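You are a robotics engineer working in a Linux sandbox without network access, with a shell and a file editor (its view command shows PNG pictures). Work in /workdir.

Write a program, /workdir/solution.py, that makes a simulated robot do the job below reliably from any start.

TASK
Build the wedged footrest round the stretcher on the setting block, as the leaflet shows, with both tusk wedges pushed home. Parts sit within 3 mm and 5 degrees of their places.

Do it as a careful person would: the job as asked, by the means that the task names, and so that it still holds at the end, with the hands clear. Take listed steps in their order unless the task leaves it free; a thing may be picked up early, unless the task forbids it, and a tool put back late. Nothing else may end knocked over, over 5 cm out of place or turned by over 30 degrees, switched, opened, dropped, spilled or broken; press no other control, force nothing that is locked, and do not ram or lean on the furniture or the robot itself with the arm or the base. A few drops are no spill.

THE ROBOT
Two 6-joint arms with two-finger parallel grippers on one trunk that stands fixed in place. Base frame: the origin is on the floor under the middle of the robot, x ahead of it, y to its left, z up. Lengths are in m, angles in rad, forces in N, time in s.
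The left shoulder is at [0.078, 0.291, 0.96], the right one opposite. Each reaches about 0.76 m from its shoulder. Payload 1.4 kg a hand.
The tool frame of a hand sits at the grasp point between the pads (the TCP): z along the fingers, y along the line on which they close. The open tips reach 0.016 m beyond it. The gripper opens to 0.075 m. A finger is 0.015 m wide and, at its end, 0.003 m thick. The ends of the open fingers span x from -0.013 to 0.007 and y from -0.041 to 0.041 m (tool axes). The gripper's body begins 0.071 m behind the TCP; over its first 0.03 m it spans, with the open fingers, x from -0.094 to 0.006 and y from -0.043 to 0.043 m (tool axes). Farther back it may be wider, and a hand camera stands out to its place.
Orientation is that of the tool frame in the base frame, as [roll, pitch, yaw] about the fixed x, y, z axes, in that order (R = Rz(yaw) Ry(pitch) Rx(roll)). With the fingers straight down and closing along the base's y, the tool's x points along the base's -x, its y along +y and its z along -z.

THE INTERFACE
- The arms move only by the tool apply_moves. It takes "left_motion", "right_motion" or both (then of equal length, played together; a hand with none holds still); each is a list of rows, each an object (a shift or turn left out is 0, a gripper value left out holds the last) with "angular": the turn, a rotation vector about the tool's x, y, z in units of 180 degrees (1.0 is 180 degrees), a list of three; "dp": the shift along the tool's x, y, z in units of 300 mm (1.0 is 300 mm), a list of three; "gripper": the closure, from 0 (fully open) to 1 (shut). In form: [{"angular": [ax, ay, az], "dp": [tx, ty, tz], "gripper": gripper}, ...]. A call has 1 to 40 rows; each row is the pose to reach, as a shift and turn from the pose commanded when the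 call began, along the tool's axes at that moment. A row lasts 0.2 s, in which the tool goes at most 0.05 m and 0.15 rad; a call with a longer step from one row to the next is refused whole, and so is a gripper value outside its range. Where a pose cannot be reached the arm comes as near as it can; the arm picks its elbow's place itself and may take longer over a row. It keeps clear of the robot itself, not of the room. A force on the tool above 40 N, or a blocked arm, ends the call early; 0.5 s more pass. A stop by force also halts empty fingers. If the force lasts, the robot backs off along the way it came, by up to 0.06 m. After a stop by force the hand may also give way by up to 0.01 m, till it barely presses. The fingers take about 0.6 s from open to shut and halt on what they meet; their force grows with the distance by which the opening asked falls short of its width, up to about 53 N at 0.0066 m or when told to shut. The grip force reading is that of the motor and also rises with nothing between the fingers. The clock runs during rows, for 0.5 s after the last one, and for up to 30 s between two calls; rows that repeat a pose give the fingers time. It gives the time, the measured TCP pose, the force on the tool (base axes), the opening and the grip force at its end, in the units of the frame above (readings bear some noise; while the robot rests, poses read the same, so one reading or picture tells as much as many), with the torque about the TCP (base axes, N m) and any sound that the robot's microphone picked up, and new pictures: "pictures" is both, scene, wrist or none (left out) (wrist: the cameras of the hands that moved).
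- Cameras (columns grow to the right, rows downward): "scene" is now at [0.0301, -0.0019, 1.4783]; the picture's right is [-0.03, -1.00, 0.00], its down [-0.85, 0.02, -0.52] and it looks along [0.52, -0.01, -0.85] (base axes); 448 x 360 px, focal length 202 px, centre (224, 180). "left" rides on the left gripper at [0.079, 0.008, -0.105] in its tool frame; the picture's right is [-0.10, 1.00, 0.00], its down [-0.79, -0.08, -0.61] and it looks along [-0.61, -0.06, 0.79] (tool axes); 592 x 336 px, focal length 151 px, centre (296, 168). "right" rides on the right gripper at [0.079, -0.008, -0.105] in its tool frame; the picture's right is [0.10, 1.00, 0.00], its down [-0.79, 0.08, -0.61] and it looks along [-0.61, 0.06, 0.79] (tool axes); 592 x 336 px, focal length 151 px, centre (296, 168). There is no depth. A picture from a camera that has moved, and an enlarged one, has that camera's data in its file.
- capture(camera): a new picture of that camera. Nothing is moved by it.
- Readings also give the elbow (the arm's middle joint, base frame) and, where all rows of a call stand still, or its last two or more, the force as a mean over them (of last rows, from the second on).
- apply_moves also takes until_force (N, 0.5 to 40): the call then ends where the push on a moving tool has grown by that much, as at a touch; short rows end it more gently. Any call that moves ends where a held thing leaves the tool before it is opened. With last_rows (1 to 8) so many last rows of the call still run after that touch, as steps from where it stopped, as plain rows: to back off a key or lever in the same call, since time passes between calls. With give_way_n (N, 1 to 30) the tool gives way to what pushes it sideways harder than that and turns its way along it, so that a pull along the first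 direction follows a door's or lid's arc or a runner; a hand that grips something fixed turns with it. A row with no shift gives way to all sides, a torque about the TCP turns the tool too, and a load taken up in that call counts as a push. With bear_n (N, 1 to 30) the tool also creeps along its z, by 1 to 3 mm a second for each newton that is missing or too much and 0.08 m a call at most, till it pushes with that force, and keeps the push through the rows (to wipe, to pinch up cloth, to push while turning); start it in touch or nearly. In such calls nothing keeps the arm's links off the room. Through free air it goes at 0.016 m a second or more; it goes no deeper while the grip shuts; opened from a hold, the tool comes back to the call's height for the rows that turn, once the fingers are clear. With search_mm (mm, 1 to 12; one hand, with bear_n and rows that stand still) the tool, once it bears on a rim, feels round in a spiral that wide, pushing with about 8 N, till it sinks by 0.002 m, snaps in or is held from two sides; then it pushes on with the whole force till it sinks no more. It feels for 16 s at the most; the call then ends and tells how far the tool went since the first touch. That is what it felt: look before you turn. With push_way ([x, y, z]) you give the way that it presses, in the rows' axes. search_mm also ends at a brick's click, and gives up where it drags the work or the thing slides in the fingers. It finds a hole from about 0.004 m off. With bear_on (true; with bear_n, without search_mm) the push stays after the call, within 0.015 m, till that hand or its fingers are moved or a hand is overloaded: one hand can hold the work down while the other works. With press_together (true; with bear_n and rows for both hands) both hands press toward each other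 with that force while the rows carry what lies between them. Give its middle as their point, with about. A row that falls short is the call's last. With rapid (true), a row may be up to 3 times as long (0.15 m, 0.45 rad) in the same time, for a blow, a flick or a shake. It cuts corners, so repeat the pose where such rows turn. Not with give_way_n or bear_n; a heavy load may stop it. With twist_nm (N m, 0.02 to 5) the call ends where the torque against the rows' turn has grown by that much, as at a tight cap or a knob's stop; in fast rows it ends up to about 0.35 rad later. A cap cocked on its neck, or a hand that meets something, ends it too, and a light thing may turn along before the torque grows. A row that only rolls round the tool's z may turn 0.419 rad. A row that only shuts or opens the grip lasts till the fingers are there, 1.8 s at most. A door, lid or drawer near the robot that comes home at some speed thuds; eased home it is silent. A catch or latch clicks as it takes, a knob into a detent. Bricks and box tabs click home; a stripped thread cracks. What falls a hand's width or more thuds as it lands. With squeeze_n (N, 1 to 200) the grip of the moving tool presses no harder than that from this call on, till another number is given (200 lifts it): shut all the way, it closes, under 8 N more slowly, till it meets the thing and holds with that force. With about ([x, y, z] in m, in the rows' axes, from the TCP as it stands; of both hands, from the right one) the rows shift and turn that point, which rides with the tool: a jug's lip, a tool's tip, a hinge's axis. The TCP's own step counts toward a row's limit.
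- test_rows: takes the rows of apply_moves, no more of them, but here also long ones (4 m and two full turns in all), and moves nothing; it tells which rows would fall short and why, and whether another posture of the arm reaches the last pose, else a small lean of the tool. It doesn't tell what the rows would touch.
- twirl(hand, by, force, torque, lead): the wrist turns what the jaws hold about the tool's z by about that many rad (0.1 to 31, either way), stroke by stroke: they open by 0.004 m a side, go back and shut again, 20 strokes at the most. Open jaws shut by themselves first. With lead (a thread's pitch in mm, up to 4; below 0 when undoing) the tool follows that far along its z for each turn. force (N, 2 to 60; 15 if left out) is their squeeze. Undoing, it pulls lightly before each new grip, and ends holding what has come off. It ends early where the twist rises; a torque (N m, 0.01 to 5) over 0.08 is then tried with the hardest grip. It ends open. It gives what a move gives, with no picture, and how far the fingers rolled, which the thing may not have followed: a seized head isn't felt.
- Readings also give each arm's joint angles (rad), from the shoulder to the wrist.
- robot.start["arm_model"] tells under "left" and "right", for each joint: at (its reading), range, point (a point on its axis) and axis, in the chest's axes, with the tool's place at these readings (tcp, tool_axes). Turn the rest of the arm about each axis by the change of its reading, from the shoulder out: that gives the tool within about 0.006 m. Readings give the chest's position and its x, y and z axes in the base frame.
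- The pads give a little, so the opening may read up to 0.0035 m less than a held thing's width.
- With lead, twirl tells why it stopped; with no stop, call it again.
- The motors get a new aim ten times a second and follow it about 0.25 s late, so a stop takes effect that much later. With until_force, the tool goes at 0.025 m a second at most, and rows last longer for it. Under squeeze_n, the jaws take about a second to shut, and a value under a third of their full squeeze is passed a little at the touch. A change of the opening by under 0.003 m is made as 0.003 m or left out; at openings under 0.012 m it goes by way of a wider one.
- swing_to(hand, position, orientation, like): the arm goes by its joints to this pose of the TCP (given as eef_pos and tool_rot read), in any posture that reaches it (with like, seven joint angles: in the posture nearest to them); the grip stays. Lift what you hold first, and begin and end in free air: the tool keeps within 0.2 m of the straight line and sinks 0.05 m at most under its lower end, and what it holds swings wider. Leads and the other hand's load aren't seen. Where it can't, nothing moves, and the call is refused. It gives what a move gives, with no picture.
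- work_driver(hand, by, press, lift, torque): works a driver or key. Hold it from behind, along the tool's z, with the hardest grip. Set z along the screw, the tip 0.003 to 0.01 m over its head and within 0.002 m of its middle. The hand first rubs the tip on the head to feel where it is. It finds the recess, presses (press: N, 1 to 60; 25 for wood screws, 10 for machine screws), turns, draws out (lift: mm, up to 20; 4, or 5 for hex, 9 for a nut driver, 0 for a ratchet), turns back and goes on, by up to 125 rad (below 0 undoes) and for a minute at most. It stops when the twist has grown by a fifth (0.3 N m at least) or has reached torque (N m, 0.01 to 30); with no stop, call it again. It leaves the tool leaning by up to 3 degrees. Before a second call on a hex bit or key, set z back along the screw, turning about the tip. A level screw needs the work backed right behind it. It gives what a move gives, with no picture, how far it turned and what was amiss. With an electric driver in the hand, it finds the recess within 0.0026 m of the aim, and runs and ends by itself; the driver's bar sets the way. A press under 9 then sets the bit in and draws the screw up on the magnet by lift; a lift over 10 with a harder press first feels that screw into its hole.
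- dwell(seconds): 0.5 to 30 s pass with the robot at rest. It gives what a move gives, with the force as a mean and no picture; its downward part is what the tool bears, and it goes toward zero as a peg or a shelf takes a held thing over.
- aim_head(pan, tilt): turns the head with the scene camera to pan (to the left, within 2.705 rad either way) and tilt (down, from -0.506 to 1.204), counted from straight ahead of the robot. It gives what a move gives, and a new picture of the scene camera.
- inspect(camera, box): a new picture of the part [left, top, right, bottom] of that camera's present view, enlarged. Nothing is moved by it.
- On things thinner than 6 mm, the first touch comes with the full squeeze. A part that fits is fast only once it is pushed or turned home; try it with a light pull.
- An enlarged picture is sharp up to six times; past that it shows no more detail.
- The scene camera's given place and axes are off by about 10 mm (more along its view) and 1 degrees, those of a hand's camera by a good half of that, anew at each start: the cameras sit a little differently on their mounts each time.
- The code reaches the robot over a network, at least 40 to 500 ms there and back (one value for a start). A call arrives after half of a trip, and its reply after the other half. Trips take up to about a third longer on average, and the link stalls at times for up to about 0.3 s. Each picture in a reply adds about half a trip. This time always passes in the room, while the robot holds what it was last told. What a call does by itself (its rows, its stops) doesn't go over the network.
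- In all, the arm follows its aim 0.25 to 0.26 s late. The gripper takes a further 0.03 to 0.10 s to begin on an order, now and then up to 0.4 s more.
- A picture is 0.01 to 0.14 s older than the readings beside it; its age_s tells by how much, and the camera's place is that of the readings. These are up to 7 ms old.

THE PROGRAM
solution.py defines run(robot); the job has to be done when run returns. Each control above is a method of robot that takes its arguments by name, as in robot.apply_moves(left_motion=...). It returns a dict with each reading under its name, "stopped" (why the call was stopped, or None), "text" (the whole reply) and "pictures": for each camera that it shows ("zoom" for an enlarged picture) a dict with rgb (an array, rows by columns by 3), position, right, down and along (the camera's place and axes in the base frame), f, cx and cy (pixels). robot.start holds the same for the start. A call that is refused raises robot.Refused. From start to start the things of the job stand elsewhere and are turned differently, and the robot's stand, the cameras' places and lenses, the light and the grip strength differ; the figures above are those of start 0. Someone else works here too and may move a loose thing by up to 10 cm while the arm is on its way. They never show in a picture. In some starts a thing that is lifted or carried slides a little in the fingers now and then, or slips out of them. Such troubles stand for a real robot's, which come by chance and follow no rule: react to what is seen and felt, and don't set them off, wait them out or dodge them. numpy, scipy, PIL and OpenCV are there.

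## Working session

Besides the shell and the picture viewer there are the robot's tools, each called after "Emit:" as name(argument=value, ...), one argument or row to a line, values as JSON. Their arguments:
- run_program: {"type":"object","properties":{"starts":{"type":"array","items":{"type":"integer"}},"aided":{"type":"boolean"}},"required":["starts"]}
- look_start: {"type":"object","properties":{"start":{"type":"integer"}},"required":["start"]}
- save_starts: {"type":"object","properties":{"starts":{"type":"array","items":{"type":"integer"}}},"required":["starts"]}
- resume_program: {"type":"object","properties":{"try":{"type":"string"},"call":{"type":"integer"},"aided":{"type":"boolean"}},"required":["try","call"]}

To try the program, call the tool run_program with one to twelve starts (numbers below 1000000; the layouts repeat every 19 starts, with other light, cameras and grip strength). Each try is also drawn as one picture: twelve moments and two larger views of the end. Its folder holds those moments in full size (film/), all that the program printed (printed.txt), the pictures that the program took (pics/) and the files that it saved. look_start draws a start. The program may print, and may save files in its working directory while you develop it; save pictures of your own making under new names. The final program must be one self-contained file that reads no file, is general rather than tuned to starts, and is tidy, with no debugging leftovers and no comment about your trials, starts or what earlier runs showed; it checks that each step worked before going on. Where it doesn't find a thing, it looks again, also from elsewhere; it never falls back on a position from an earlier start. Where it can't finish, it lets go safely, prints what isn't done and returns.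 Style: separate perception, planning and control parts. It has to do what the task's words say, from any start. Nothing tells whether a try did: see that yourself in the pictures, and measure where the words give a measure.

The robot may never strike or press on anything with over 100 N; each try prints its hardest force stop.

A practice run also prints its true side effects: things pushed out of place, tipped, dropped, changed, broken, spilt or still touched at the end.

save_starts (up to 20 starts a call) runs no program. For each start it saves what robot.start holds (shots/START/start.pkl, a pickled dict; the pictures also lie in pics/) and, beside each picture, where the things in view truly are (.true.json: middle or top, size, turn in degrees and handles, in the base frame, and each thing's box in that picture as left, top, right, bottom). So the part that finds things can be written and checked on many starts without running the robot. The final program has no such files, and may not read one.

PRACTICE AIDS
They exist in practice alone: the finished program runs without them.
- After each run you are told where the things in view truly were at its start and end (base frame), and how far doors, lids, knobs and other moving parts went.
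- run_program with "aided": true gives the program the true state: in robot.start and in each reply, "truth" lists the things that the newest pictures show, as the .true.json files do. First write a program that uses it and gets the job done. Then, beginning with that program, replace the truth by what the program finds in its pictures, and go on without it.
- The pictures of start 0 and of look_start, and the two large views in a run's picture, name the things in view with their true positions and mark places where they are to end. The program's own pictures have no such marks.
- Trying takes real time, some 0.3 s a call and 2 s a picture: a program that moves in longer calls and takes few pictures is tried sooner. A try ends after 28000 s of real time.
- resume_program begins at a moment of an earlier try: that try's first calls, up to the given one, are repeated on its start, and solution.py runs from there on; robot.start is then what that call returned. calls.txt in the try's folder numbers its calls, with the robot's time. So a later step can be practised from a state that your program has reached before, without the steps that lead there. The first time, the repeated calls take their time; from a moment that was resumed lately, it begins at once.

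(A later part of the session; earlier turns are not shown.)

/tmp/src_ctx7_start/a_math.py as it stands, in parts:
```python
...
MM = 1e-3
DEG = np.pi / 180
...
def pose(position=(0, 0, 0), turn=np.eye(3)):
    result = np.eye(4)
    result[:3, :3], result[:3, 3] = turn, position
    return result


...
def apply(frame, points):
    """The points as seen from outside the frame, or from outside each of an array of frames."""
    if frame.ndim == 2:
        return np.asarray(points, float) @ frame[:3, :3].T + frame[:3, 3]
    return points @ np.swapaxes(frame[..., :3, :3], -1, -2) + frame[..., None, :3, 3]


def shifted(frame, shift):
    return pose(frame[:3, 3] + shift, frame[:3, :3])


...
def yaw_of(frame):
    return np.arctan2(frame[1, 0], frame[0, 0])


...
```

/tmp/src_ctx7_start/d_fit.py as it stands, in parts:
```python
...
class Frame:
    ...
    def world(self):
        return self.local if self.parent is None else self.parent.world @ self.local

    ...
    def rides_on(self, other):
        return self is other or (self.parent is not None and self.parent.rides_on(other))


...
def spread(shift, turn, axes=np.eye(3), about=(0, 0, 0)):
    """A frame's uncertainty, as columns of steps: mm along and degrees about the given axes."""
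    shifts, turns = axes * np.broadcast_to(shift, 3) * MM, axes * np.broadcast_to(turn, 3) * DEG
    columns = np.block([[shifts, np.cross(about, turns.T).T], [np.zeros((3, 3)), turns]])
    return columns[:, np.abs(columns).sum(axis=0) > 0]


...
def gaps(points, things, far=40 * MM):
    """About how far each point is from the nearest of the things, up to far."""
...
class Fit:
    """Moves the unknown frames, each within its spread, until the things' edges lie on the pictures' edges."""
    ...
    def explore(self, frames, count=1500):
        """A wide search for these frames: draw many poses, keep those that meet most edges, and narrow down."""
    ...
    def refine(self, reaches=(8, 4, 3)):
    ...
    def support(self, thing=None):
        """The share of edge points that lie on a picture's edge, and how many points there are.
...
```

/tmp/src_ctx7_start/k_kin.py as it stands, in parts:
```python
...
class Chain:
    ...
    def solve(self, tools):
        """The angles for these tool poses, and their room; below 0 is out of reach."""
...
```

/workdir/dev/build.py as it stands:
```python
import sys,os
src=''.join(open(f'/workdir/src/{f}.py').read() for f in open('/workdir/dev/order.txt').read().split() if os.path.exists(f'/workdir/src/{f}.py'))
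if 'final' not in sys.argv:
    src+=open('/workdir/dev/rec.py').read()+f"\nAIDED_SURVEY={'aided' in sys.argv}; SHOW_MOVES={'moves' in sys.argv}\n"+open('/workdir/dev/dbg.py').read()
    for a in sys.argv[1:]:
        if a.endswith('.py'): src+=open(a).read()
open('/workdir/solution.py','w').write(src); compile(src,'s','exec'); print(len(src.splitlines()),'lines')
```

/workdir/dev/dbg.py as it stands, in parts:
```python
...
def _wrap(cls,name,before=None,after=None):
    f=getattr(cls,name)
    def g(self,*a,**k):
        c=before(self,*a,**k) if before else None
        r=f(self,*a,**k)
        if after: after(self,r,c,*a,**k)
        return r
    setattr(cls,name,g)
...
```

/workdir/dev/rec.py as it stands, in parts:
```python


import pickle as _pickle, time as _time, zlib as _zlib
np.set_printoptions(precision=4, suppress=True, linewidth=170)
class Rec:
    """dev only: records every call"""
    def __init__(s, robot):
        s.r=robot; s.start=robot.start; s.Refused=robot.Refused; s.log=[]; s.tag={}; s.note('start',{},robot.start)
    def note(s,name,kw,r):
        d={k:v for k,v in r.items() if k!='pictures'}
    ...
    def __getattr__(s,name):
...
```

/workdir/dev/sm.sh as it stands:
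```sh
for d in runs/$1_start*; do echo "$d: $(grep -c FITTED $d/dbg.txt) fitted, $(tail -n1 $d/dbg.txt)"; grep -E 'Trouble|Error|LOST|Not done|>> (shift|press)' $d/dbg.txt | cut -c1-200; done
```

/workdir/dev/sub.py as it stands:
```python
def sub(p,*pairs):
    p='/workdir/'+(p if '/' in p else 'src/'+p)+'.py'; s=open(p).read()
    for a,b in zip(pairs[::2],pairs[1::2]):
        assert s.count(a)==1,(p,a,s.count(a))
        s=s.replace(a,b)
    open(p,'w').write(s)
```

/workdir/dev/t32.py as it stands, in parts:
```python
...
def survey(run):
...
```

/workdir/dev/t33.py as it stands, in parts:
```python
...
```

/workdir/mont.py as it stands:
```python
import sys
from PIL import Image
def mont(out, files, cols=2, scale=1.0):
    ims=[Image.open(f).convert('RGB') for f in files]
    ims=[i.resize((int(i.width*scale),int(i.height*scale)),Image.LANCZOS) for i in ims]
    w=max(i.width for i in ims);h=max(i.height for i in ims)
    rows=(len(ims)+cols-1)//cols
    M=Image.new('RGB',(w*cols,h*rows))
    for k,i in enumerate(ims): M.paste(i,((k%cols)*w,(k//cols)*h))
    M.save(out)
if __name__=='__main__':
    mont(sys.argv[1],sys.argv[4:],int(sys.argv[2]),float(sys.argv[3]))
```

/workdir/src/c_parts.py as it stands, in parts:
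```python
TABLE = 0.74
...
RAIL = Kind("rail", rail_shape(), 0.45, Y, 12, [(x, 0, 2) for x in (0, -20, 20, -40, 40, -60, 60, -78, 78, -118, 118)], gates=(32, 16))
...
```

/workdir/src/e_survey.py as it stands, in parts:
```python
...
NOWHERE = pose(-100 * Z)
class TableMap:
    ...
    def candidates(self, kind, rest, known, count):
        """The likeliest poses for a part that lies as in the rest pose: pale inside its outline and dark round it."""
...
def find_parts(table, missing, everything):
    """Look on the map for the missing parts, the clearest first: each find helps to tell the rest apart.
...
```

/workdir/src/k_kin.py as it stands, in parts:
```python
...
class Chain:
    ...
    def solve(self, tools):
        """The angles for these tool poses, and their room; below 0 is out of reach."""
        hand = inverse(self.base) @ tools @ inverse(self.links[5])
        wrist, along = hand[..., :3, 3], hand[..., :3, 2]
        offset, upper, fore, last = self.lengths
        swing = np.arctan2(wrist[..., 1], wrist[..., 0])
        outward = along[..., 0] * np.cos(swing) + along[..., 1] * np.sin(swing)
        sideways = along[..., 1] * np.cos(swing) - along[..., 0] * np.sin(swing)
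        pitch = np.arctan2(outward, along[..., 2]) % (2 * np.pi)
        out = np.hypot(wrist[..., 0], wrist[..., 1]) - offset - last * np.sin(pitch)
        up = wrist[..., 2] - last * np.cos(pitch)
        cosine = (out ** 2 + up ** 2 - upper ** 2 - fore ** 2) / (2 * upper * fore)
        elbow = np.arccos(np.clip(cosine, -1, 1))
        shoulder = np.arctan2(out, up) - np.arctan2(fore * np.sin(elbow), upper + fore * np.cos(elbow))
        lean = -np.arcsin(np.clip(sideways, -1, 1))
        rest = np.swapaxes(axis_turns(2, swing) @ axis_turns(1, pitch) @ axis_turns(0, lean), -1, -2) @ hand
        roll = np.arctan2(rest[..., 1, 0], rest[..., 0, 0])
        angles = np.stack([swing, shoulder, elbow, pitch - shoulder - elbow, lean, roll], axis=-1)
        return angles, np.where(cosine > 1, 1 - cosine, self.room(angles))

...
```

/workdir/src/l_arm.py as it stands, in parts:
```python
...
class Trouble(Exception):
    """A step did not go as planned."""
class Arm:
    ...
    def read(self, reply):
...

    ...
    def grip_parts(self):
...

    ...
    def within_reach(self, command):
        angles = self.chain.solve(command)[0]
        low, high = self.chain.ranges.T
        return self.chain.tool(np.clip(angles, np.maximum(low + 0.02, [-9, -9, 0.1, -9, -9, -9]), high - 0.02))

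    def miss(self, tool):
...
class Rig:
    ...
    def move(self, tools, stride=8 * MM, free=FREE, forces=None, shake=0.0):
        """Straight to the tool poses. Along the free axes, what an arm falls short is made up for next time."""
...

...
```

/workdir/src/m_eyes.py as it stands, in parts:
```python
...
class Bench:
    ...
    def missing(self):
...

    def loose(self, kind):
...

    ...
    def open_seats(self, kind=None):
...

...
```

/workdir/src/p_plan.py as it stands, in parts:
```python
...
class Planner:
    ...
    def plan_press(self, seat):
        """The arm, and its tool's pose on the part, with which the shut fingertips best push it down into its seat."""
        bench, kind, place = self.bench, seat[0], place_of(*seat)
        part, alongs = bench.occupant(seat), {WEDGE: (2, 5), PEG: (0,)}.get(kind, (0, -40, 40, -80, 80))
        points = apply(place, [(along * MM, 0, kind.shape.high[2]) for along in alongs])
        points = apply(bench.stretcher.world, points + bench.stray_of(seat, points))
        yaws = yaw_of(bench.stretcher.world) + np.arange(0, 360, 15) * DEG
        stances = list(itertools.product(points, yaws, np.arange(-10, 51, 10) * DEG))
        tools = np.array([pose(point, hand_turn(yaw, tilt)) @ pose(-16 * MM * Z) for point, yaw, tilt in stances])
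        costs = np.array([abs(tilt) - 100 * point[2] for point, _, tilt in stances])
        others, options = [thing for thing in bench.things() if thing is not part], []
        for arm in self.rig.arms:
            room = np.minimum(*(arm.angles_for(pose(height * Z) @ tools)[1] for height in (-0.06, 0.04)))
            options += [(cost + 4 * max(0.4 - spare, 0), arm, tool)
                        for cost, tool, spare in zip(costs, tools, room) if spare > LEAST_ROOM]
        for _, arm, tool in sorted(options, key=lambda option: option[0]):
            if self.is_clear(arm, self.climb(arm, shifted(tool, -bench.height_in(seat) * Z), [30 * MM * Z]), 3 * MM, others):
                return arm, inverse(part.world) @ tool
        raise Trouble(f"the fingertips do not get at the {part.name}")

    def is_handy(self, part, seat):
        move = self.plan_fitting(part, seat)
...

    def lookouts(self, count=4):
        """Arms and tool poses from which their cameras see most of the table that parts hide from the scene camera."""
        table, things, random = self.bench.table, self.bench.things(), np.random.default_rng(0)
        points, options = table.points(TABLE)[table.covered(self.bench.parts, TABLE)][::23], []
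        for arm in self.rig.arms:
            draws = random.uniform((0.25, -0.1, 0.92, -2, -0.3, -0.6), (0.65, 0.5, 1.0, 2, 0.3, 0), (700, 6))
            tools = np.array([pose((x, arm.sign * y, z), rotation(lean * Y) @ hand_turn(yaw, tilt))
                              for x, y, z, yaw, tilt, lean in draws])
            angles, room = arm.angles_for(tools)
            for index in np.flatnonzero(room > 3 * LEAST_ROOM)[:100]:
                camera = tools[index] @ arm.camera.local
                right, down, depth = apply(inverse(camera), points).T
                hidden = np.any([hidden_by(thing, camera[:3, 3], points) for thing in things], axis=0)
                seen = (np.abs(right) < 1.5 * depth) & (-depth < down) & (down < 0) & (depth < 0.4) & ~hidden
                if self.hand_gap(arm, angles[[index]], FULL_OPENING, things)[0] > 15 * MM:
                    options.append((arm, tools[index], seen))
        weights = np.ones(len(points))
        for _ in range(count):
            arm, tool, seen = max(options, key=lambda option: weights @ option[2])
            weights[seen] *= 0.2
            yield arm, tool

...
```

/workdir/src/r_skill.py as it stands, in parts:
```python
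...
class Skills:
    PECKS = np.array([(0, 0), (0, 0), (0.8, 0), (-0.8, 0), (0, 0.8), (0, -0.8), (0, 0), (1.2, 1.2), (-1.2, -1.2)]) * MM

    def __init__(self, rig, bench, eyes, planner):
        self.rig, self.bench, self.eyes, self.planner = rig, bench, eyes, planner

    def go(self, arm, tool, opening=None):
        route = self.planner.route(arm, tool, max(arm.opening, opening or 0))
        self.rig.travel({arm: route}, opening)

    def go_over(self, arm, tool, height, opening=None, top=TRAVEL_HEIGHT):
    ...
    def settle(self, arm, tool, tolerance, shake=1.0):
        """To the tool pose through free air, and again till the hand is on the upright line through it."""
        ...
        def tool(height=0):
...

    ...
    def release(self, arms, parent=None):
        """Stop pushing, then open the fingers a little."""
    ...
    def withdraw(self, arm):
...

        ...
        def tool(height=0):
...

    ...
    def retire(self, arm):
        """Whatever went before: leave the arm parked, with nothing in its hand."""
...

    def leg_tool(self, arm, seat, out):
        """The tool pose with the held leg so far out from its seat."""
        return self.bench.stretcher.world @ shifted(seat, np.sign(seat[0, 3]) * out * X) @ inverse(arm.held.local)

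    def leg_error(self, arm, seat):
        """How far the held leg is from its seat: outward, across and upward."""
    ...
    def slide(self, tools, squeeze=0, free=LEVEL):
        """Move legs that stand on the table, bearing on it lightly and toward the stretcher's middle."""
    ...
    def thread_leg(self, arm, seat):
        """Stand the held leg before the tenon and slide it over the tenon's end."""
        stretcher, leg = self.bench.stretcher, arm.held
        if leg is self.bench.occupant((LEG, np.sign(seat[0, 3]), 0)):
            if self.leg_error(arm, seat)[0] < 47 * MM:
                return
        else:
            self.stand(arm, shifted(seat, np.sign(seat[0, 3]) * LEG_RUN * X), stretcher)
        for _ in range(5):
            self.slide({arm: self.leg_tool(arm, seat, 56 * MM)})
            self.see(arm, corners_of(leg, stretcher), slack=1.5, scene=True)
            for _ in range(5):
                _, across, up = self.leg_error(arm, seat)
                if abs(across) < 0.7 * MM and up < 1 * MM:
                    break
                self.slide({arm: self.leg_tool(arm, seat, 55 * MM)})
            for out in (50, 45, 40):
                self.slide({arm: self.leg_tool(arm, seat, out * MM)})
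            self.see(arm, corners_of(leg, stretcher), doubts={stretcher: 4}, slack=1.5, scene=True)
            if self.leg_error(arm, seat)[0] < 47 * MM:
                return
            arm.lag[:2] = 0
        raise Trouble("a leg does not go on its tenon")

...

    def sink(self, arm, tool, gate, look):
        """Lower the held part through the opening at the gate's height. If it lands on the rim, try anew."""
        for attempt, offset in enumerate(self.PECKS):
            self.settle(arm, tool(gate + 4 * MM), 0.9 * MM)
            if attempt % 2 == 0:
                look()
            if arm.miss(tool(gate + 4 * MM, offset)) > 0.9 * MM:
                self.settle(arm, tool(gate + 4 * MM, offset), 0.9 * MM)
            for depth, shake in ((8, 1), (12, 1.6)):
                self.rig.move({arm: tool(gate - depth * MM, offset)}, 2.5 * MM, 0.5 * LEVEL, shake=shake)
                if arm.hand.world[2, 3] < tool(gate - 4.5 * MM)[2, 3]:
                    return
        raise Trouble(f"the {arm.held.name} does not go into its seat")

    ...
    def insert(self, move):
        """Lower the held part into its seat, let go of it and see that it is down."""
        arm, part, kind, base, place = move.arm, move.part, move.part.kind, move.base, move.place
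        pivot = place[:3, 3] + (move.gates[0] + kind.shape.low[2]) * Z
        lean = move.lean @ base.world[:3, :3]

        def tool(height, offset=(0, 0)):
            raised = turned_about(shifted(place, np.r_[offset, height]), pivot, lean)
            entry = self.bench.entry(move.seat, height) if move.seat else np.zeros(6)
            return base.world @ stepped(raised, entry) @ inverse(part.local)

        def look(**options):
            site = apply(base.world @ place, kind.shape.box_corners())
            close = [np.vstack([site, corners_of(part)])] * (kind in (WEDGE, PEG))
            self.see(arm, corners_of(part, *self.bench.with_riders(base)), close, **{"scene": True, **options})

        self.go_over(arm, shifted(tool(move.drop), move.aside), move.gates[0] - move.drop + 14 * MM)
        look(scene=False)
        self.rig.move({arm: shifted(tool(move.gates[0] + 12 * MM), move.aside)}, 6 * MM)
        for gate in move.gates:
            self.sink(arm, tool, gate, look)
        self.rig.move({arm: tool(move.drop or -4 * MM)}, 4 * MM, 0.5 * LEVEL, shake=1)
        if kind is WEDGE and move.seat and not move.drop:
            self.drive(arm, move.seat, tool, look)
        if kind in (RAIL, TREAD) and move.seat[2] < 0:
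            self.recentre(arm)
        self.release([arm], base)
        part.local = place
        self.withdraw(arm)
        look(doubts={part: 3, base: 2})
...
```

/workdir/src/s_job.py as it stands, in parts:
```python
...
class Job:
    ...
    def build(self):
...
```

```bash
cd /workdir && python3 - <<'E'
exec(open('dev/sub.py').read())
sub('k_kin','''        elbow = np.arccos(np.clip(cosine, -1, 1))
''','''        elbow = np.arccos(np.clip(cosine, -1, 0.997))
''')
sub('l_arm','''        angles = self.chain.solve(command)[0]
        low, high = self.chain.ranges.T
        return self.chain.tool(np.clip(angles, np.maximum(low + 0.02, [-9, -9, 0.1, -9, -9, -9]), high - 0.02))
''','''        low, high = self.chain.ranges.T
        return self.chain.tool(np.clip(self.chain.solve(command)[0], low + 0.02, high - 0.02))
''')
sub('r_skill','''    PECKS = np.array([(0, 0), (0, 0), (0.8, 0), (-0.8, 0), (0, 0.8), (0, -0.8), (0, 0), (1.2, 1.2), (-1.2, -1.2)]) * MM
''','''    PECKS = np.array([(0, 0), (0, 0), (0, 0.9), (0, -0.9), (0.9, 0), (-0.9, 0), (0, 0), (1.2, 1.5), (-1.2, -1.5)]) * MM
''',
'''    def sink(self, arm, tool, gate, look):
        """Lower the held part through the opening at the gate's height. If it lands on the rim, try anew."""
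        for attempt, offset in enumerate(self.PECKS):
            self.settle(arm, tool(gate + 4 * MM), 0.9 * MM)
''','''    def sink(self, arm, tool, gate, beside, look):
        """Lower the held part through the opening at the gate's height. If it lands on the rim, try anew."""
        for attempt, offset in enumerate(self.PECKS + beside):
            self.settle(arm, tool(gate + 4 * MM, beside), 0.9 * MM)
''',
'''        """Lower the held part into its seat, let go of it and see that it is down."""
''','''        """Lower the held part into its seat, let go of it and see that it is down.

        A rail first straddles the legs beside their notches, which sets it right lengthwise.
        """
''',
'''            self.sink(arm, tool, gate, look)
''','''            self.sink(arm, tool, gate, (0, 0 if gate == move.gates[-1] else -4 * MM), look)
''',
'''                self.slide({arm: self.leg_tool(arm, seat, 55 * MM)})
            for out in''','''                self.slide({arm: self.leg_tool(arm, seat, 55 * MM)})
            if self.leg_error(arm, seat)[2] > 2.5 * MM:
                raise Trouble("something is under a leg")
            for out in''',
'''    def leg_tool(self, arm, seat, out):
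''','''    def give_up(self, arm):
        """Leave the hand empty and clear. If all else fails, set what it holds on whatever is right below."""
        try:
            self.retire(arm)
        except Trouble:
            with contextlib.suppress(Trouble):
                if arm.held:
                    self.rig.move({arm: shifted(arm.hand.world, -self.planner.room_below(arm) * Z)}, 4 * MM)
            with contextlib.suppress(Trouble):
                if arm.held:
                    self.release([arm])
                self.withdraw(arm)

    def leg_tool(self, arm, seat, out):
''')
sub('p_plan','''    def lookouts(self, count=4):
''','''    def room_below(self, arm):
        """How far the hand can sink till what it holds, or the hand itself, meets something."""
        drops = np.arange(0, 0.3, 1.5 * MM)
        points = np.vstack([apply(thing.world, thing.shape.skin) for thing in (arm.held, *arm.grip_parts())])
        points = points - drops[:, None, None] * Z
        things = [thing for thing in self.bench.things() if not thing.rides_on(arm.hand)]
        return drops[np.argmax(np.minimum(gaps(points, things), points[..., 2] - TABLE).min(axis=1) < 0)]

    def lookouts(self, count=4):
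''')
sub('s_job','''        for arm in self.rig.arms:
            self.skills.retire(arm)


def run(robot):
    try:
        Job(robot).build()
    except Trouble as trouble:
        print("Not done:", trouble)
''','''
    def finish(self):
        for arm in self.rig.arms:
            self.skills.give_up(arm)
        left = [seat[0].name for seat in self.bench.open_seats()]
        print("Not done. Parts not in their places: " + ", ".join(left) if left else "The footrest is built.")


def run(robot):
    job = Job(robot)
    try:
        job.build()
    except Trouble as trouble:
        print("Trouble:", trouble)
    finally:
        job.finish()
''')
E
python3 dev/build.py moves; (python3 -u dev/t17.py 0 1 2 3 4 5 6 7 8 9 > /tmp/o1.txt 2>&1 &  python3 -u dev/t17.py 10 11 12 13 14 15 16 17 18 > /tmp/o2.txt 2>&1; wait); cat /tmp/o1.txt /tmp/o2.txt | cut -c1-200
```

```text
2339 lines
layout 0 lL20 lR30 wR-20@2,24 wL-10@2,24 rR50/L6 rR30 pR30 pL30 pR20 pL30 tL50/L2 tL40 1s 3s
[0] >> shift wedge 
   SHIFT wedge right lean 0 [ 0.  0. 40.] [ 19.4 222.2   0. ]
layout 1 lL10 lR10 wR40@6,28 wL-0@4,24 rR30 rR20 pR20 pL10 pR10 pL10 tL20 tL10 1s 4s
[0] >> shift peg holder 
   SHIFT peg holder left lean 0 [ 0.  0. 30.] [ -6.   0. -12.]
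layout 2 lL10 lR10 wR40@6,28 wL-0@4,24 rL30 rR20 pR10 pL-0 pL10 pL-0 tL10 tL10 1s 4s
[0] >> shift rail 
   SHIFT rail right lean 18 [ 0.  0. 30.] [   0. -300.  -60.]
[0] >> shift wedge 
   SHIFT wedge right lean 0 [ 0.  0. 40.] [  30.3 -215.3  180. ]
layout 3 lL50 lR20 wR-0@4,24 wL50@4,24 rR50/L6 rR20 pR30 pR40 pR10 pR30 tR40/L4 tL50 6s 9s
[0] >> shift peg holder 
   SHIFT peg holder left lean 0 [ 0.  0. 30.] [0. 0. 4.]
layout 4 lL10 lR30 wR40@6,28 wL-0@4,24 rL50 rR30 pR30 pL20 pR20 pL10 tL30 tL20 1s 3s
layout 5 lL10 lR10 wR40@6,28 wL10/D5@6,24 rR40 rR20 pR20 pL10 pR10 pL10 tL20 tL10 1s 3s
[0] >> shift peg holder 
   SHIFT peg holder left lean 0 [ 0.  0. 30.] [-6.  0. 20.]
layout 6 lL10 lR10 wR40@6,28 wL-20@2,28 rR20 rR10 pR10 pL10 pR10 pL10 tL30 tL20 2s 4s
[0] >> shift leg 
   SHIFT leg left lean 0 [ 0.  0. 30.] [ 0. 25. 30.]
[0] >> shift tread 
   SHIFT tread left lean 0 [-7. 75. 34.] [ 75. 225.  60.]
layout 7 lL10 lR20 wR40@6,28 wL-0@4,24 rR50 rR20 pR20 pL20 pR10 pL30 tL40 tL30 34s 36s
layout 8 lL10 lR10 wR40@6,28 wL-0@4,24 rR40 rR20/T12 pR20 pL20 pR10 pL10 tL40 tL30 1s 3s
[0] >> shift peg holder 
   SHIFT peg holder left lean 0 [ 0.  0. 30.] [  0.   0. -12.]
[0] >> shift wedge 
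   SHIFT wedge right lean 0 [ 0.  0. 40.] [-55.3 221.8 180. ]
layout 9 lL20 lR10 wR40@6,28 wL40@6,28 rR20 rR10 pR10 pL30 pR10 pR10 tL40 tL30 1s 5s
[0] >> shift peg holder 
   SHIFT peg holder left lean 0 [ 0.  0. 30.] [-6.  0. 20.]
layout 10 lL10 lR10 wR40@6,28 wL-0@4,24 rR30 rR10 pR20 pL20 pR10 pL-0 tL30 tL20 1s 3s
layout 11 lL10 lR20 wR40@6,28 wL10/D5@6,24 rR50 rR30 pR30 pL20 pR20 pL10 tL30 tL20 1s 3s
layout 12 lL40 lR20 wR40@6,28 wL-20@2,24 rR50/L6 rL30 pR30 pL30 pR20 pL20 tL50/L2 tL40 2s 5s
[0] >> shift peg holder 
   SHIFT peg holder left lean 0 [ 0.  0. 30.] [  0.   0. -12.]
layout 13 lL10 lR20 wR40@6,28 wL10/D5@6,24 rR50 rR30 pR30 pL20 pR20 pL20 tL40 tL20 1s 3s
layout 14 lL30 lR20 wR40@6,28 wL-10@2,24 rR50/L6 rR40 pR30 pL40 pR20 pL30 tR50/L2 tL40 6s 10s
layout 15 lL10 lR10 wR-10@2,24 wL-10@2,24 rR30 rR10 pR10 pL20 pR10 pR20 tL40 tL20 1s 3s
[0] >> shift rail 
   SHIFT rail right lean 6 [-133.   25.   34.] [ 125. -100.   -0.]
[0] >> shift wedge 
   SHIFT wedge right lean 0 [ 0.  0. 40.] [-19.9 227.7 180. ]
layout 16 lL20 lR10 wR40@6,28 wL40@6,28 rR20 rR10 pR10 pL30 pR10 pL20 tR40 tL30 15s 18s
layout 17 lL20 lR40 wR50@4,24 wL-0@4,24 rL50/L6/T18 rR50 pL40 pL30 pL30 pL10 tL40/L4 tL30 1s 3s
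layout 18 lL10 lR10 wR40@6,28 wL-0@4,24 rR20 rR10 pR10 pL10 pR10 pL20 tL20 tL10 1s 3s
```

Emit:
run_program(
  starts=[98,111],
  aided=true,
)

```text
start 98: the program ran to its end; ended at 961 s after 540 calls; force stops 0; side effects: none; picture: runs/023_start98/film.png
truly, at the start (base frame, m): leg board middle [0.567, 0.029, 0.8], turned -94.0 degrees; tusk wedge middle [0.391, 0.024, 0.777], turned -82.0 degrees; notched rail middle [0.389, -0.435, 0.756], turned 59.0 degrees; tread board middle [0.481, 0.113, 0.749], turned -5.0 degrees; leg board middle [0.563, -0.381, 0.8], turned -80.0 degrees; tusk wedge middle [0.424, -0.198, 0.777], turned -82.0 degrees; notched rail middle [0.609, -0.158, 0.756], turned 101.0 degrees; tread board middle [0.5, 0.25, 0.749], turned 6.0 degrees; walnut peg middle [0.397, -0.019, 0.766], turned -82.0 degrees; walnut peg middle [0.41, -0.106, 0.766], turned -82.0 degrees; walnut peg middle [0.416, -0.149, 0.766], turned -82.0 degrees; peg holder middle [0.407, -0.084, 0.749], turned -82.0 degrees; tenoned stretcher middle [0.551, -0.15, 0.799], turned -90.0 degrees
truly, at the end (base frame, m): leg board middle [0.552, -0.048, 0.8], turned -90.0 degrees; tusk wedge middle [0.552, -0.03, 0.805], turned 90.0 degrees; notched rail middle [0.499, -0.148, 0.844], turned 90.0 degrees; tread board middle [0.586, -0.149, 0.869], turned 89.0 degrees; leg board middle [0.55, -0.248, 0.8], turned -90.0 degrees; tusk wedge middle [0.55, -0.266, 0.805], turned -90.0 degrees; notched rail middle [0.603, -0.149, 0.844], turned 90.0 degrees; tread board middle [0.516, -0.149, 0.869], turned -90.0 degrees; walnut peg middle [0.515, -0.248, 0.858], turned -147.0 degrees; walnut peg middle [0.517, -0.048, 0.858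], turned -12.0 degrees; walnut peg middle [0.586, -0.249, 0.858], turned -11.0 degrees; walnut peg middle [0.587, -0.049, 0.858], turned -1.0 degrees; star knob middle [0.446, -0.71, 0.752], turned 90.0 degrees

start 111: the program ran to its end; ended at 900 s after 487 calls; force stops 0; side effects: none; picture: runs/023_start111/film.png
truly, at the start (base frame, m): leg board middle [0.453, 0.077, 0.8], turned -96.0 degrees; tusk wedge middle [0.322, 0.099, 0.777], turned -85.0 degrees; notched rail middle [0.474, -0.415, 0.756], turned -2.0 degrees; tread board middle [0.377, 0.181, 0.749], turned -2.0 degrees; leg board middle [0.338, -0.304, 0.8], turned -73.0 degrees; tusk wedge middle [0.341, -0.124, 0.777], turned -85.0 degrees; notched rail middle [0.406, -0.225, 0.756], turned 12.0 degrees; tread board middle [0.378, 0.268, 0.749], turned -2.0 degrees; walnut peg middle [0.326, 0.056, 0.766], turned -85.0 degrees; walnut peg middle [0.329, 0.013, 0.766], turned -85.0 degrees; walnut peg middle [0.333, -0.031, 0.766], turned -85.0 degrees; walnut peg middle [0.337, -0.075, 0.766], turned -85.0 degrees; tenoned stretcher middle [0.451, -0.1, 0.799], turned -90.0 degrees; peg holder middle [0.331, -0.009, 0.749], turned -85.0 degrees
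truly, at the end (base frame, m): leg board middle [0.452, 0.0, 0.8], turned -91.0 degrees; tusk wedge middle [0.452, 0.018, 0.805], turned 89.0 degrees; notched rail middle [0.503, -0.1, 0.844], turned 89.0 degrees; tread board middle [0.486, -0.101, 0.869], turned -91.0 degrees; leg board middle [0.45, -0.2, 0.8], turned -91.0 degrees; tusk wedge middle [0.45, -0.218, 0.805], turned -91.0 degrees; notched rail middle [0.399, -0.1, 0.844], turned -91.0 degrees; tread board middle [0.415, -0.099, 0.869], turned -90.0 degrees; walnut peg middle [0.417, 0.001, 0.858], turned -169.0 degrees; walnut peg middle [0.487, -0.001, 0.858], turned -34.0 degrees; walnut peg middle [0.415, -0.199, 0.858], turned 100.0 degrees; walnut peg middle [0.485, -0.2, 0.858], turned -169.0 degrees; star knob middle [0.346, -0.66, 0.752], turned 90.0 degrees; star knob middle [0.426, -0.66, 0.752], turned 90.0 degrees; seat slat middle [0.399, -0.733, 0.75], turned 1.0 degrees; seat slat middle [0.396, -0.804, 0.75], turned 0.0 degrees
```

```bash
cd /workdir && bash dev/sm.sh 023; grep -h -E "map|found|built" runs/023_start98/dbg.txt; python3 dev/t33.py 023; ls runs/023_start98/map*; grep -h FITTED runs/023_start98/dbg.txt | cut -c1-80
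```

```text
runs/023_start111: 11 fitted, END 487 787
[25] >> shift leg 
[47] >> shift rail 
runs/023_start98: 11 fitted, END 540 877
[25] >> shift rail 
[190] >> shift wedge 
[15] map None
[25] found s(548,-157,-91) p(405,-90,-82) l(559,-388,99) r(383,-442,59) t(501,244,5) l(566,22,85) r(607,-165,101) t(480,108,175)
The footrest is built.
('wedge', '33') [3, 4, 6, 6]
('rail', '32') [4, 6, 10, 11]
('rail', '16') [3, 7, 8, 10]
('peg', '22') [4, 5, 6, 6, 7, 7, 7, 8]
('tread', '18') [5, 6, 13, 13]
('wedge', '13') [5]
runs/023_start98/map_0015.jpg
[153] FITTED leg 1 0 [ 0.5  0.2 -0.5] 0.2 284s 
[190] FITTED wedge 1 0 [-0.   0.   0.1] 1.0 332s [[391, 24, 777, -82.0, 0], [550
[255] FITTED wedge -1 0 [-0.6 -0.  -1.2] 1.5 433s [[552, -31, 805, 90.0, 0], [55
[297] FITTED rail 0 1 [0.3 0.3 0. ] 0.5 517s 
[350] FITTED rail 0 -1 [ 0.5  0.7 -0. ] 0.4 608s 
[382] FITTED peg 1 1 [-0.2  0.2  0. ] 0.4 647s 
[413] FITTED peg -1 1 [0.  0.4 0.1] 0.5 686s 
[444] FITTED peg 1 -1 [-0.2 -0.2  0.3] 0.2 726s 
[476] FITTED peg -1 -1 [-0.2  0.   0.5] 0.3 768s 
[503] FITTED tread 0 1 [ 0.2 -0.1  0.2] 0.4 804s 
[539] FITTED tread 0 -1 [ 0.8  0.  -0. ] 0.2 874s 
```

```bash
cd /workdir && cat > dev/x5.py <<'E'

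def _hide(self,moved):
    b=self.bench
    if not b.missing():
        p=min(b.loose(RAIL),key=lambda p:np.linalg.norm(p.world[:3,3]-b.block.world[:3,3])); print('hide',p.world[:3,3]); p.local=NOWHERE
_wrap(Job,'find_rest',_hide)
Job.carry_on=lambda s:None
E
python3 dev/build.py moves dev/x5.py
```

```text
2346 lines
```

Emit:
run_program(
  starts=[79,60,109],
  aided=true,
)

```text
start 79: the program ran to its end; ended at 147 s after 57 calls; force stops 0; side effects: none; picture: runs/024_start79/film.png
truly, at the start (base frame, m): leg board middle [0.567, 0.029, 0.8], turned -94.0 degrees; tusk wedge middle [0.391, 0.024, 0.777], turned -82.0 degrees; notched rail middle [0.389, -0.435, 0.756], turned 59.0 degrees; tread board middle [0.481, 0.113, 0.749], turned -5.0 degrees; leg board middle [0.563, -0.381, 0.8], turned -80.0 degrees; tusk wedge middle [0.424, -0.198, 0.777], turned -82.0 degrees; notched rail middle [0.609, -0.158, 0.756], turned 101.0 degrees; tread board middle [0.5, 0.25, 0.749], turned 6.0 degrees; walnut peg middle [0.397, -0.019, 0.766], turned -82.0 degrees; walnut peg middle [0.404, -0.062, 0.766], turned -82.0 degrees; walnut peg middle [0.41, -0.106, 0.766], turned -82.0 degrees; walnut peg middle [0.416, -0.149, 0.766], turned -82.0 degrees; peg holder middle [0.407, -0.084, 0.749], turned -82.0 degrees; tenoned stretcher middle [0.551, -0.15, 0.799], turned -90.0 degrees
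truly, at the end (base frame, m): leg board middle [0.567, 0.029, 0.8], turned -94.0 degrees; tusk wedge middle [0.391, 0.024, 0.777], turned -82.0 degrees; notched rail middle [0.389, -0.435, 0.756], turned 59.0 degrees; tread board middle [0.481, 0.113, 0.749], turned -5.0 degrees; leg board middle [0.563, -0.381, 0.8], turned -80.0 degrees; tusk wedge middle [0.424, -0.198, 0.777], turned -82.0 degrees; notched rail middle [0.609, -0.158, 0.756], turned 101.0 degrees; tread board middle [0.5, 0.25, 0.749], turned 6.0 degrees; walnut peg middle [0.397, -0.019, 0.766], turned -82.0 degrees; walnut peg middle [0.41, -0.106, 0.766], turned -82.0 degrees; walnut peg middle [0.416, -0.149, 0.766], turned -82.0 degrees; star knob middle [0.446, -0.71, 0.752], turned 90.0 degrees
  return _methods._mean(a, axis=axis, dtype=dtype,
  ret = um.true_divide(

start 60: the program ran to its end; ended at 71 s after 33 calls; force stops 0; side effects: none; picture: runs/024_start60/film.png
truly, at the start (base frame, m): leg board middle [0.567, 0.029, 0.8], turned -94.0 degrees; tusk wedge middle [0.391, 0.024, 0.777], turned -82.0 degrees; notched rail middle [0.389, -0.435, 0.756], turned 59.0 degrees; tread board middle [0.481, 0.113, 0.749], turned -5.0 degrees; leg board middle [0.563, -0.381, 0.8], turned -80.0 degrees; tusk wedge middle [0.424, -0.198, 0.777], turned -82.0 degrees; notched rail middle [0.609, -0.158, 0.756], turned 101.0 degrees; tread board middle [0.5, 0.25, 0.749], turned 6.0 degrees; walnut peg middle [0.397, -0.019, 0.766], turned -82.0 degrees; walnut peg middle [0.404, -0.062, 0.766], turned -82.0 degrees; walnut peg middle [0.41, -0.106, 0.766], turned -82.0 degrees; walnut peg middle [0.416, -0.149, 0.766], turned -82.0 degrees; peg holder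 middle [0.407, -0.084, 0.749], turned -82.0 degrees; tenoned stretcher middle [0.551, -0.15, 0.799], turned -90.0 degrees
truly, at the end (base frame, m): leg board middle [0.567, 0.029, 0.8], turned -94.0 degrees; tusk wedge middle [0.391, 0.024, 0.777], turned -82.0 degrees; notched rail middle [0.389, -0.435, 0.756], turned 59.0 degrees; tread board middle [0.481, 0.113, 0.749], turned -5.0 degrees; leg board middle [0.563, -0.381, 0.8], turned -80.0 degrees; tusk wedge middle [0.424, -0.198, 0.777], turned -82.0 degrees; notched rail middle [0.609, -0.158, 0.756], turned 101.0 degrees; tread board middle [0.5, 0.25, 0.749], turned 6.0 degrees; walnut peg middle [0.397, -0.019, 0.766], turned -82.0 degrees; walnut peg middle [0.404, -0.062, 0.766], turned -82.0 degrees; walnut peg middle [0.41, -0.106, 0.766], turned -82.0 degrees; walnut peg middle [0.416, -0.149, 0.766], turned -82.0 degrees; star knob middle [0.446, -0.71, 0.752], turned 90.0 degrees

start 109: the program ran to its end; ended at 84 s after 41 calls; force stops 0; side effects: none; picture: runs/024_start109/film.png
truly, at the start (base frame, m): leg board middle [0.599, 0.147, 0.8], turned -84.0 degrees; tusk wedge middle [0.348, 0.065, 0.777], turned -91.0 degrees; notched rail middle [0.454, 0.012, 0.756], turned 95.0 degrees; tread board middle [0.449, 0.229, 0.749], turned 3.0 degrees; leg board middle [0.508, -0.287, 0.8], turned -57.0 degrees; tusk wedge middle [0.342, -0.159, 0.777], turned -91.0 degrees; notched rail middle [0.509, -0.391, 0.756], turned 1.0 degrees; tread board middle [0.484, 0.32, 0.749], turned -5.0 degrees; walnut peg middle [0.347, 0.022, 0.766], turned -91.0 degrees; walnut peg middle [0.346, -0.022, 0.766], turned -91.0 degrees; walnut peg middle [0.345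, -0.066, 0.766], turned -91.0 degrees; walnut peg middle [0.343, -0.11, 0.766], turned -91.0 degrees; peg holder middle [0.345, -0.044, 0.749], turned -91.0 degrees; tenoned stretcher middle [0.551, -0.05, 0.799], turned -90.0 degrees
truly, at the end (base frame, m): leg board middle [0.599, 0.147, 0.8], turned -84.0 degrees; tusk wedge middle [0.348, 0.065, 0.777], turned -91.0 degrees; notched rail middle [0.454, 0.012, 0.756], turned 95.0 degrees; tread board middle [0.449, 0.229, 0.749], turned 3.0 degrees; leg board middle [0.508, -0.287, 0.8], turned -57.0 degrees; tusk wedge middle [0.342, -0.159, 0.777], turned -91.0 degrees; notched rail middle [0.509, -0.391, 0.756], turned 1.0 degrees; tread board middle [0.484, 0.32, 0.749], turned -5.0 degrees; walnut peg middle [0.347, 0.022, 0.766], turned -91.0 degrees; walnut peg middle [0.346, -0.022, 0.766], turned -91.0 degrees; walnut peg middle [0.345, -0.066, 0.766], turned -91.0 degrees; walnut peg middle [0.343, -0.11, 0.766], turned -91.0 degrees; star knob middle [0.446, -0.61, 0.752], turned 90.0 degrees; seat slat middle [0.499, -0.683, 0.75], turned 1.0 degrees; star knob middle [0.526, -0.61, 0.752], turned 90.0 degrees
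```

```bash
cd /workdir && for d in runs/024*; do cat $d/dbg.txt | cut -c1-220 | tail -n +3; done
```

```text
[15] map None
[17] look l hand[-5.   1.5  5.6 -0.8 -0.3 -1.8] leg:1.00/20 tre:0.98/67 rai:0.85/14 tre:1.00/71 |   (2.0s)
[19] look l hand[-1.  -0.6  0.7 -0.1  0.1 -0.4] str:0.95/34 peg:0.92/76 leg:0.70/29 rai:1.00/41 tre:1.00/59 leg:0.93/103 rai:0.87/51 tre:0.96/52 wed:0.84/13 wed:1.00/19 |   (0.9s)
[22] look r hand[-3.9 -5.8  7.3 -0.7  1.1  1.2] peg:0.94/19 rai:0.88/75 leg:0.91/101 |   (2.9s)
[24] look r hand[-1.   2.8  0.9 -0.2  0.6 -0.2] str:1.00/31 peg:1.00/74 leg:0.95/48 rai:0.85/36 tre:0.99/81 leg:0.76/25 rai:0.93/52 tre:1.00/80 wed:1.00/16 |   (1.1s)
hide [0.4538 0.0125 0.756 ]
[27] look r hand[-0.8 -1.  -0.4 -0.4  0.2 -0. ] str:0.96/50 peg:0.89/17 rai:1.00/73 leg:0.86/121 wed:0.94/12 |   (1.2s)
[32] map right
[35] look l hand[-0.4  1.4 -0.7  0.4 -0.1  0.3] str:0.91/62 peg:1.00/22 leg:1.00/94 tre:1.00/120 leg:0.91/9 tre:1.00/75 wed:0.94/12 |   (1.2s)
[40] map left
[41] found s(550,-50,-90) p(345,-43,-91) l(599,148,96) r(509,-391,1) t(448,230,3) l(508,-287,123) r(453,12,95) t(484,321,175)
[41] >> retire left
[41] >> retire right
Not done. Parts not in their places: leg, leg, wedge, wedge, rail, rail, peg, peg, peg, peg, tread, tread
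END 41 113
[15] map None
[17] look l hand[-0.7 -8.8  5.3 -0.3  1.7 -2.9] tre:1.00/82 tre:0.90/34 |   (1.5s)
[19] look l hand[ 0.2  7.2  2.2 -1.9 -0.1 -1.1] str:0.92/46 peg:0.85/60 leg:0.90/97 rai:0.99/60 tre:0.88/50 tre:0.90/60 wed:1.00/13 wed:0.90/17 |   (1.0s)
[22] look r hand[-14.9  -5.8   8.   -0.3   1.4  -0.5] str:0.98/41 peg:1.00/31 leg:0.99/153 rai:1.00/66 wed:1.00/8 |   (2.5s)
[24] look r hand[-0.1  0.3 -1.2 -0.2 -0.2  0.3] str:1.00/40 peg:1.00/66 leg:0.98/30 rai:0.99/99 tre:0.98/74 leg:1.00/18 tre:0.99/60 wed:0.95/13 wed:1.00/9 |   (1.3s)
[27] look r hand[-4.1 -7.9  0.7 -0.6 -0.2 -0.3] str:0.97/73 peg:1.00/53 leg:0.98/157 rai:1.00/66 tre:1.00/42 leg:0.79/47 tre:0.98/57 peg:1.00/5 peg:1.00/3 wed:1.00/12 wed:1.00/16 |   (1.2s)
[32] map right
[33] found s(545,-158,-91) p(402,-88,-83) l(552,-389,98) r(376,-439,58) t(504,245,4) l(565,21,84) r(304,251,178) t(481,108,174)
[33] >> retire left
[33] >> retire right
Not done. Parts not in their places: leg, leg, wedge, wedge, rail, rail, peg, peg, peg, peg, tread, tread
END 33 101
[15] map None
[17] look l hand[-9.8 -9.7  7.9 -0.4  1.8 -2.3] tre:1.00/83 tre:0.90/36 |   (2.1s)
[19] look l hand[-1.4  5.9  1.2 -1.4 -0.2 -0.7] str:1.00/48 peg:1.00/62 leg:0.98/101 rai:0.99/55 tre:0.96/52 tre:0.83/65 wed:0.95/13 wed:1.00/17 |   (1.1s)
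[22] look r hand[-17.3  -7.1   8.2  -0.5   1.2   0.1] str:0.97/43 peg:0.93/40 leg:0.97/155 rai:1.00/67 wed:0.82/11 |   (3.3s)
[24] look r hand[-0.5  0.6 -2.1 -0.2  0.1  0.3] str:0.98/41 peg:1.00/68 leg:1.00/32 rai:0.89/100 tre:0.98/74 leg:0.92/28 tre:0.98/62 wed:0.65/14 wed:1.00/9 |   (1.1s)
[27] look r hand[-3.2 -5.8  2.  -0.3 -0.1 -0.3] str:0.96/87 peg:1.00/48 leg:0.95/154 rai:1.00/37 tre:1.00/50 leg:0.94/81 tre:1.00/47 peg:1.00/7 peg:1.00/6 wed:1.00/18 |   (1.8s)
[32] map right
[35] look r hand[ 1.2  0.   0.6  0.1 -0.2  0. ] str:0.83/19 leg:1.00/71 rai:1.00/49 |   (1.4s)
[40] map right
[43] look l hand[ 0.4  0.2 -3.   0.2 -0.2 -0.2] str:1.00/74 peg:0.93/82 leg:0.99/80 rai:1.00/74 tre:1.00/57 leg:0.98/71 tre:1.00/45 peg:1.00/7 peg:1.00/7 wed:0.97/24 wed:0.96/17 |   (0.9s)
[48] map left
[51] look r hand[-1.   0.2 -0.8 -0.1  0.1  0. ] str:1.00/65 peg:1.00/46 tre:0.99/93 leg:0.99/123 tre:1.00/85 wed:1.00/12 |   (0.7s)
[56] map right
Trouble: a rail is not to be seen
[57] >> retire left
[57] >> retire right
Not done. Parts not in their places: leg, leg, wedge, wedge, rail, rail, peg, peg, peg, peg, tread, tread
END 57 166
```

```bash
cd /workdir && python3 mont.py v/a.png 1 1.0 runs/024_start60/map_0032.jpg runs/024_start79/map_0032.jpg runs/024_start79/map_0048.jpg runs/024_start79/map_0015.jpg && cp runs/024_start60/ov_0027.jpg v/b.jpg
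```

```text
(no output)
```

View /workdir/v/a.png

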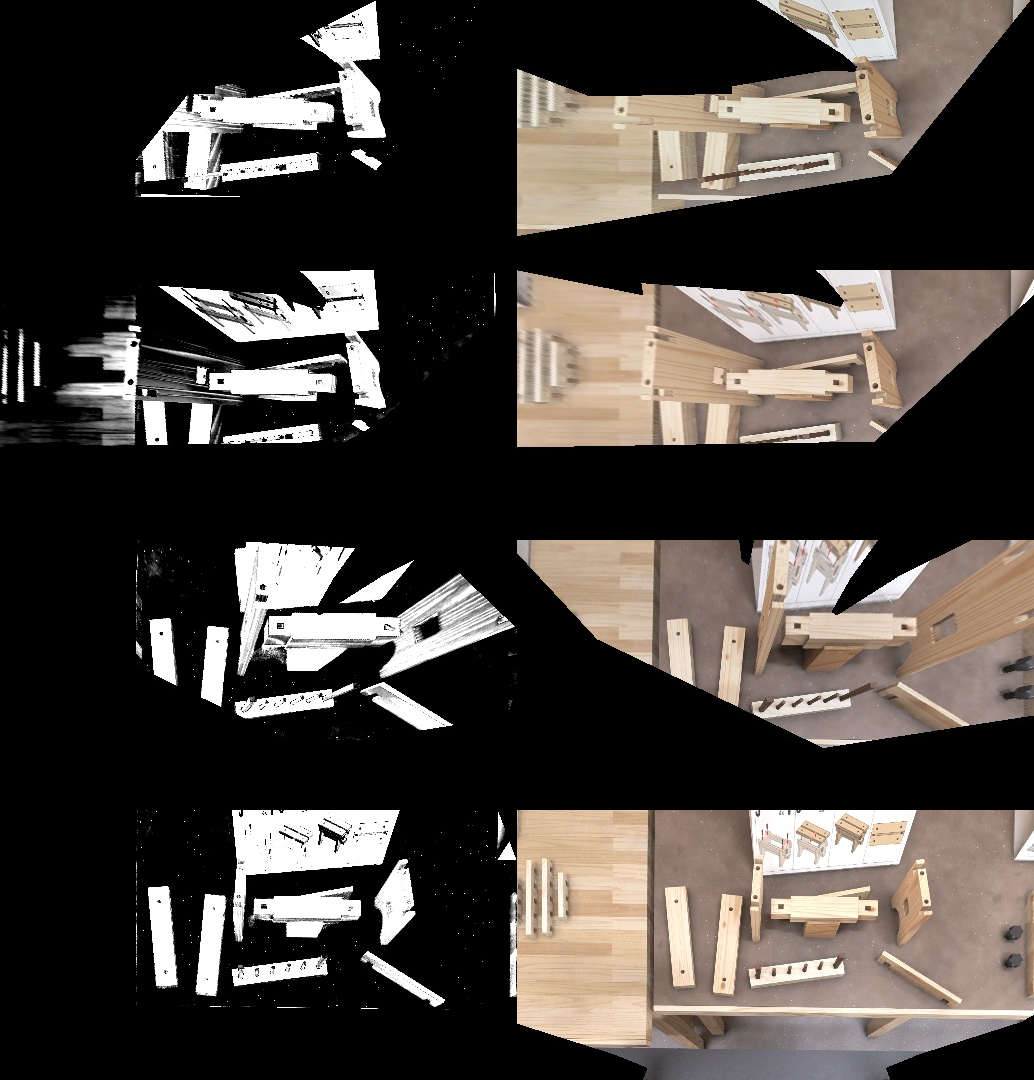

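View /workdir/v/b.jpg

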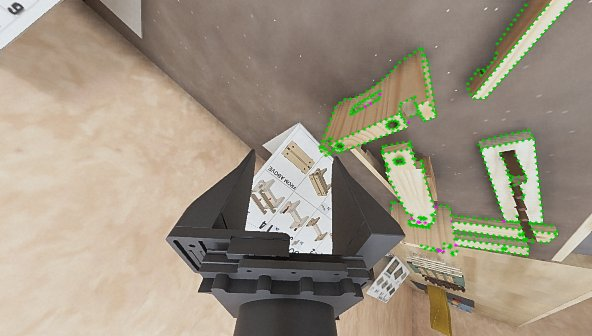

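```bash
cd /workdir && cat > /tmp/a.py <<'E'
exec(open('/workdir/dev/t32.py').read().split("if __name__")[0])
for run in ('024_start79','024_start60','022_start79','017_start60','023_start98'):
    J=survey(run); b=J.bench; T=b.table
    find_parts(T,b.missing(),b.things())
    part=min(b.loose(RAIL),key=lambda p:(p.world[2,3]>0,-p.world[0,3]))
    known=[t for t in b.things() if t is not part]; S=b.stretcher.world[:3,3]
    C=T.candidates(RAIL,pose(RAIL.lies_at*Z),known,36)
    print(run,len(C))
    for i,c in enumerate(C):
        if np.linalg.norm(c[:2,3]-S[:2]-(0.058,-0.008))<0.09:
            for width in (1,2):
                part.local=c; loose = spread((5 * width, 5 * width, 3), (0.5, 0.5, width * 0.35 / np.ptp(part.shape.skin)))
                fit=Fit(T.tiles,[part],{part:loose},known).explore([part],600).refine((5,3))
                print('  ',i,np.round((c[:2,3]-S[:2])*1e3),round(yaw_of(c)/DEG),'->',np.round((part.local[:3,3]-S)*1e3),round(yaw_of(part.local)/DEG),fit.support())
E
python3 /tmp/a.py
```

```text
024_start79 36
   27 [-13. -34.] 104 -> [ -6. -33. -40.] 103 (0.5187026195005691, 96)
   27 [-13. -34.] 104 -> [ 11. -37. -44.] 103 (0.6106851727800772, 62)
024_start60 36
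   18 [-29.   1.] 91 -> [-16.   4. -39.] 92 (0.49160704863984206, 139)
   18 [-29.   1.] 91 -> [  7.  -1. -39.] 95 (0.5134067336632099, 55)
   21 [-11. -47.] 107 -> [ -4. -35. -44.] 108 (0.44454947907964154, 108)
   21 [-11. -47.] 107 -> [ -1. -28. -42.] 105 (0.46707838689523773, 80)
   31 [55. 19.] 98 -> [ 53.  12. -43.] 100 (0.7718567730719978, 49)
   31 [55. 19.] 98 -> [ 53.  38. -44.] 97 (0.7431243837564264, 82)
   34 [  7. -77.] 111 -> [ 11. -80. -42.] 110 (0.4477375087542253, 125)
   34 [  7. -77.] 111 -> [ 19. -80. -42.] 107 (0.5034944489786295, 110)
022_start79 36
   26 [-13. -34.] 104 -> [ -6. -33. -40.] 103 (0.5187026195005691, 96)
   26 [-13. -34.] 104 -> [ 11. -37. -44.] 103 (0.6106851727800772, 62)
017_start60 36
   14 [-11. -47.] 107 -> [ -3. -38. -44.] 108 (0.42388595799775886, 107)
   14 [-11. -47.] 107 -> [ -2. -30. -42.] 105 (0.473278114992842, 87)
   20 [-29.  -8.] 91 -> [-11. -11. -38.] 92 (0.39130596170300214, 126)
   20 [-29.  -8.] 91 -> [ 15.  -6. -40.] 92 (0.49426037421074875, 24)
   32 [  7. -77.] 111 -> [ 20. -78. -40.] 109 (0.4956862999190553, 110)
   32 [  7. -77.] 111 -> [ 19. -80. -43.] 107 (0.5313123167398358, 110)
   35 [55. 19.] 98 -> [ 53.  12. -43.] 100 (0.8982308089924523, 49)
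   35 [55. 19.] 98 -> [ 52.  38. -43.] 98 (0.7374405279346742, 83)
023_start98 36
   12 [ -3. -73.] 107 -> [  5. -75. -42.] 107 (0.4552825580906771, 130)
   12 [ -3. -73.] 107 -> [  6. -77. -39.] 108 (0.4579545389048771, 125)
   17 [-15. -34.] 107 -> [ -8. -28. -41.] 107 (0.40742961119811383, 91)
   17 [-15. -34.] 107 -> [ -4. -29. -42.] 103 (0.49215519036231276, 85)
   19 [-30.   8.] 93 -> [-16.   7. -39.] 92 (0.4620380208831857, 135)
   19 [-30.   8.] 93 -> [  7.  12. -39.] 85 (0.6482706448578063, 66)
   33 [60. 11.] 98 -> [ 56.  13. -43.] 100 (0.9154070683742203, 55)
   33 [60. 11.] 98 -> [ 59. -10. -42.] 101 (0.9740870916514701, 79)
```

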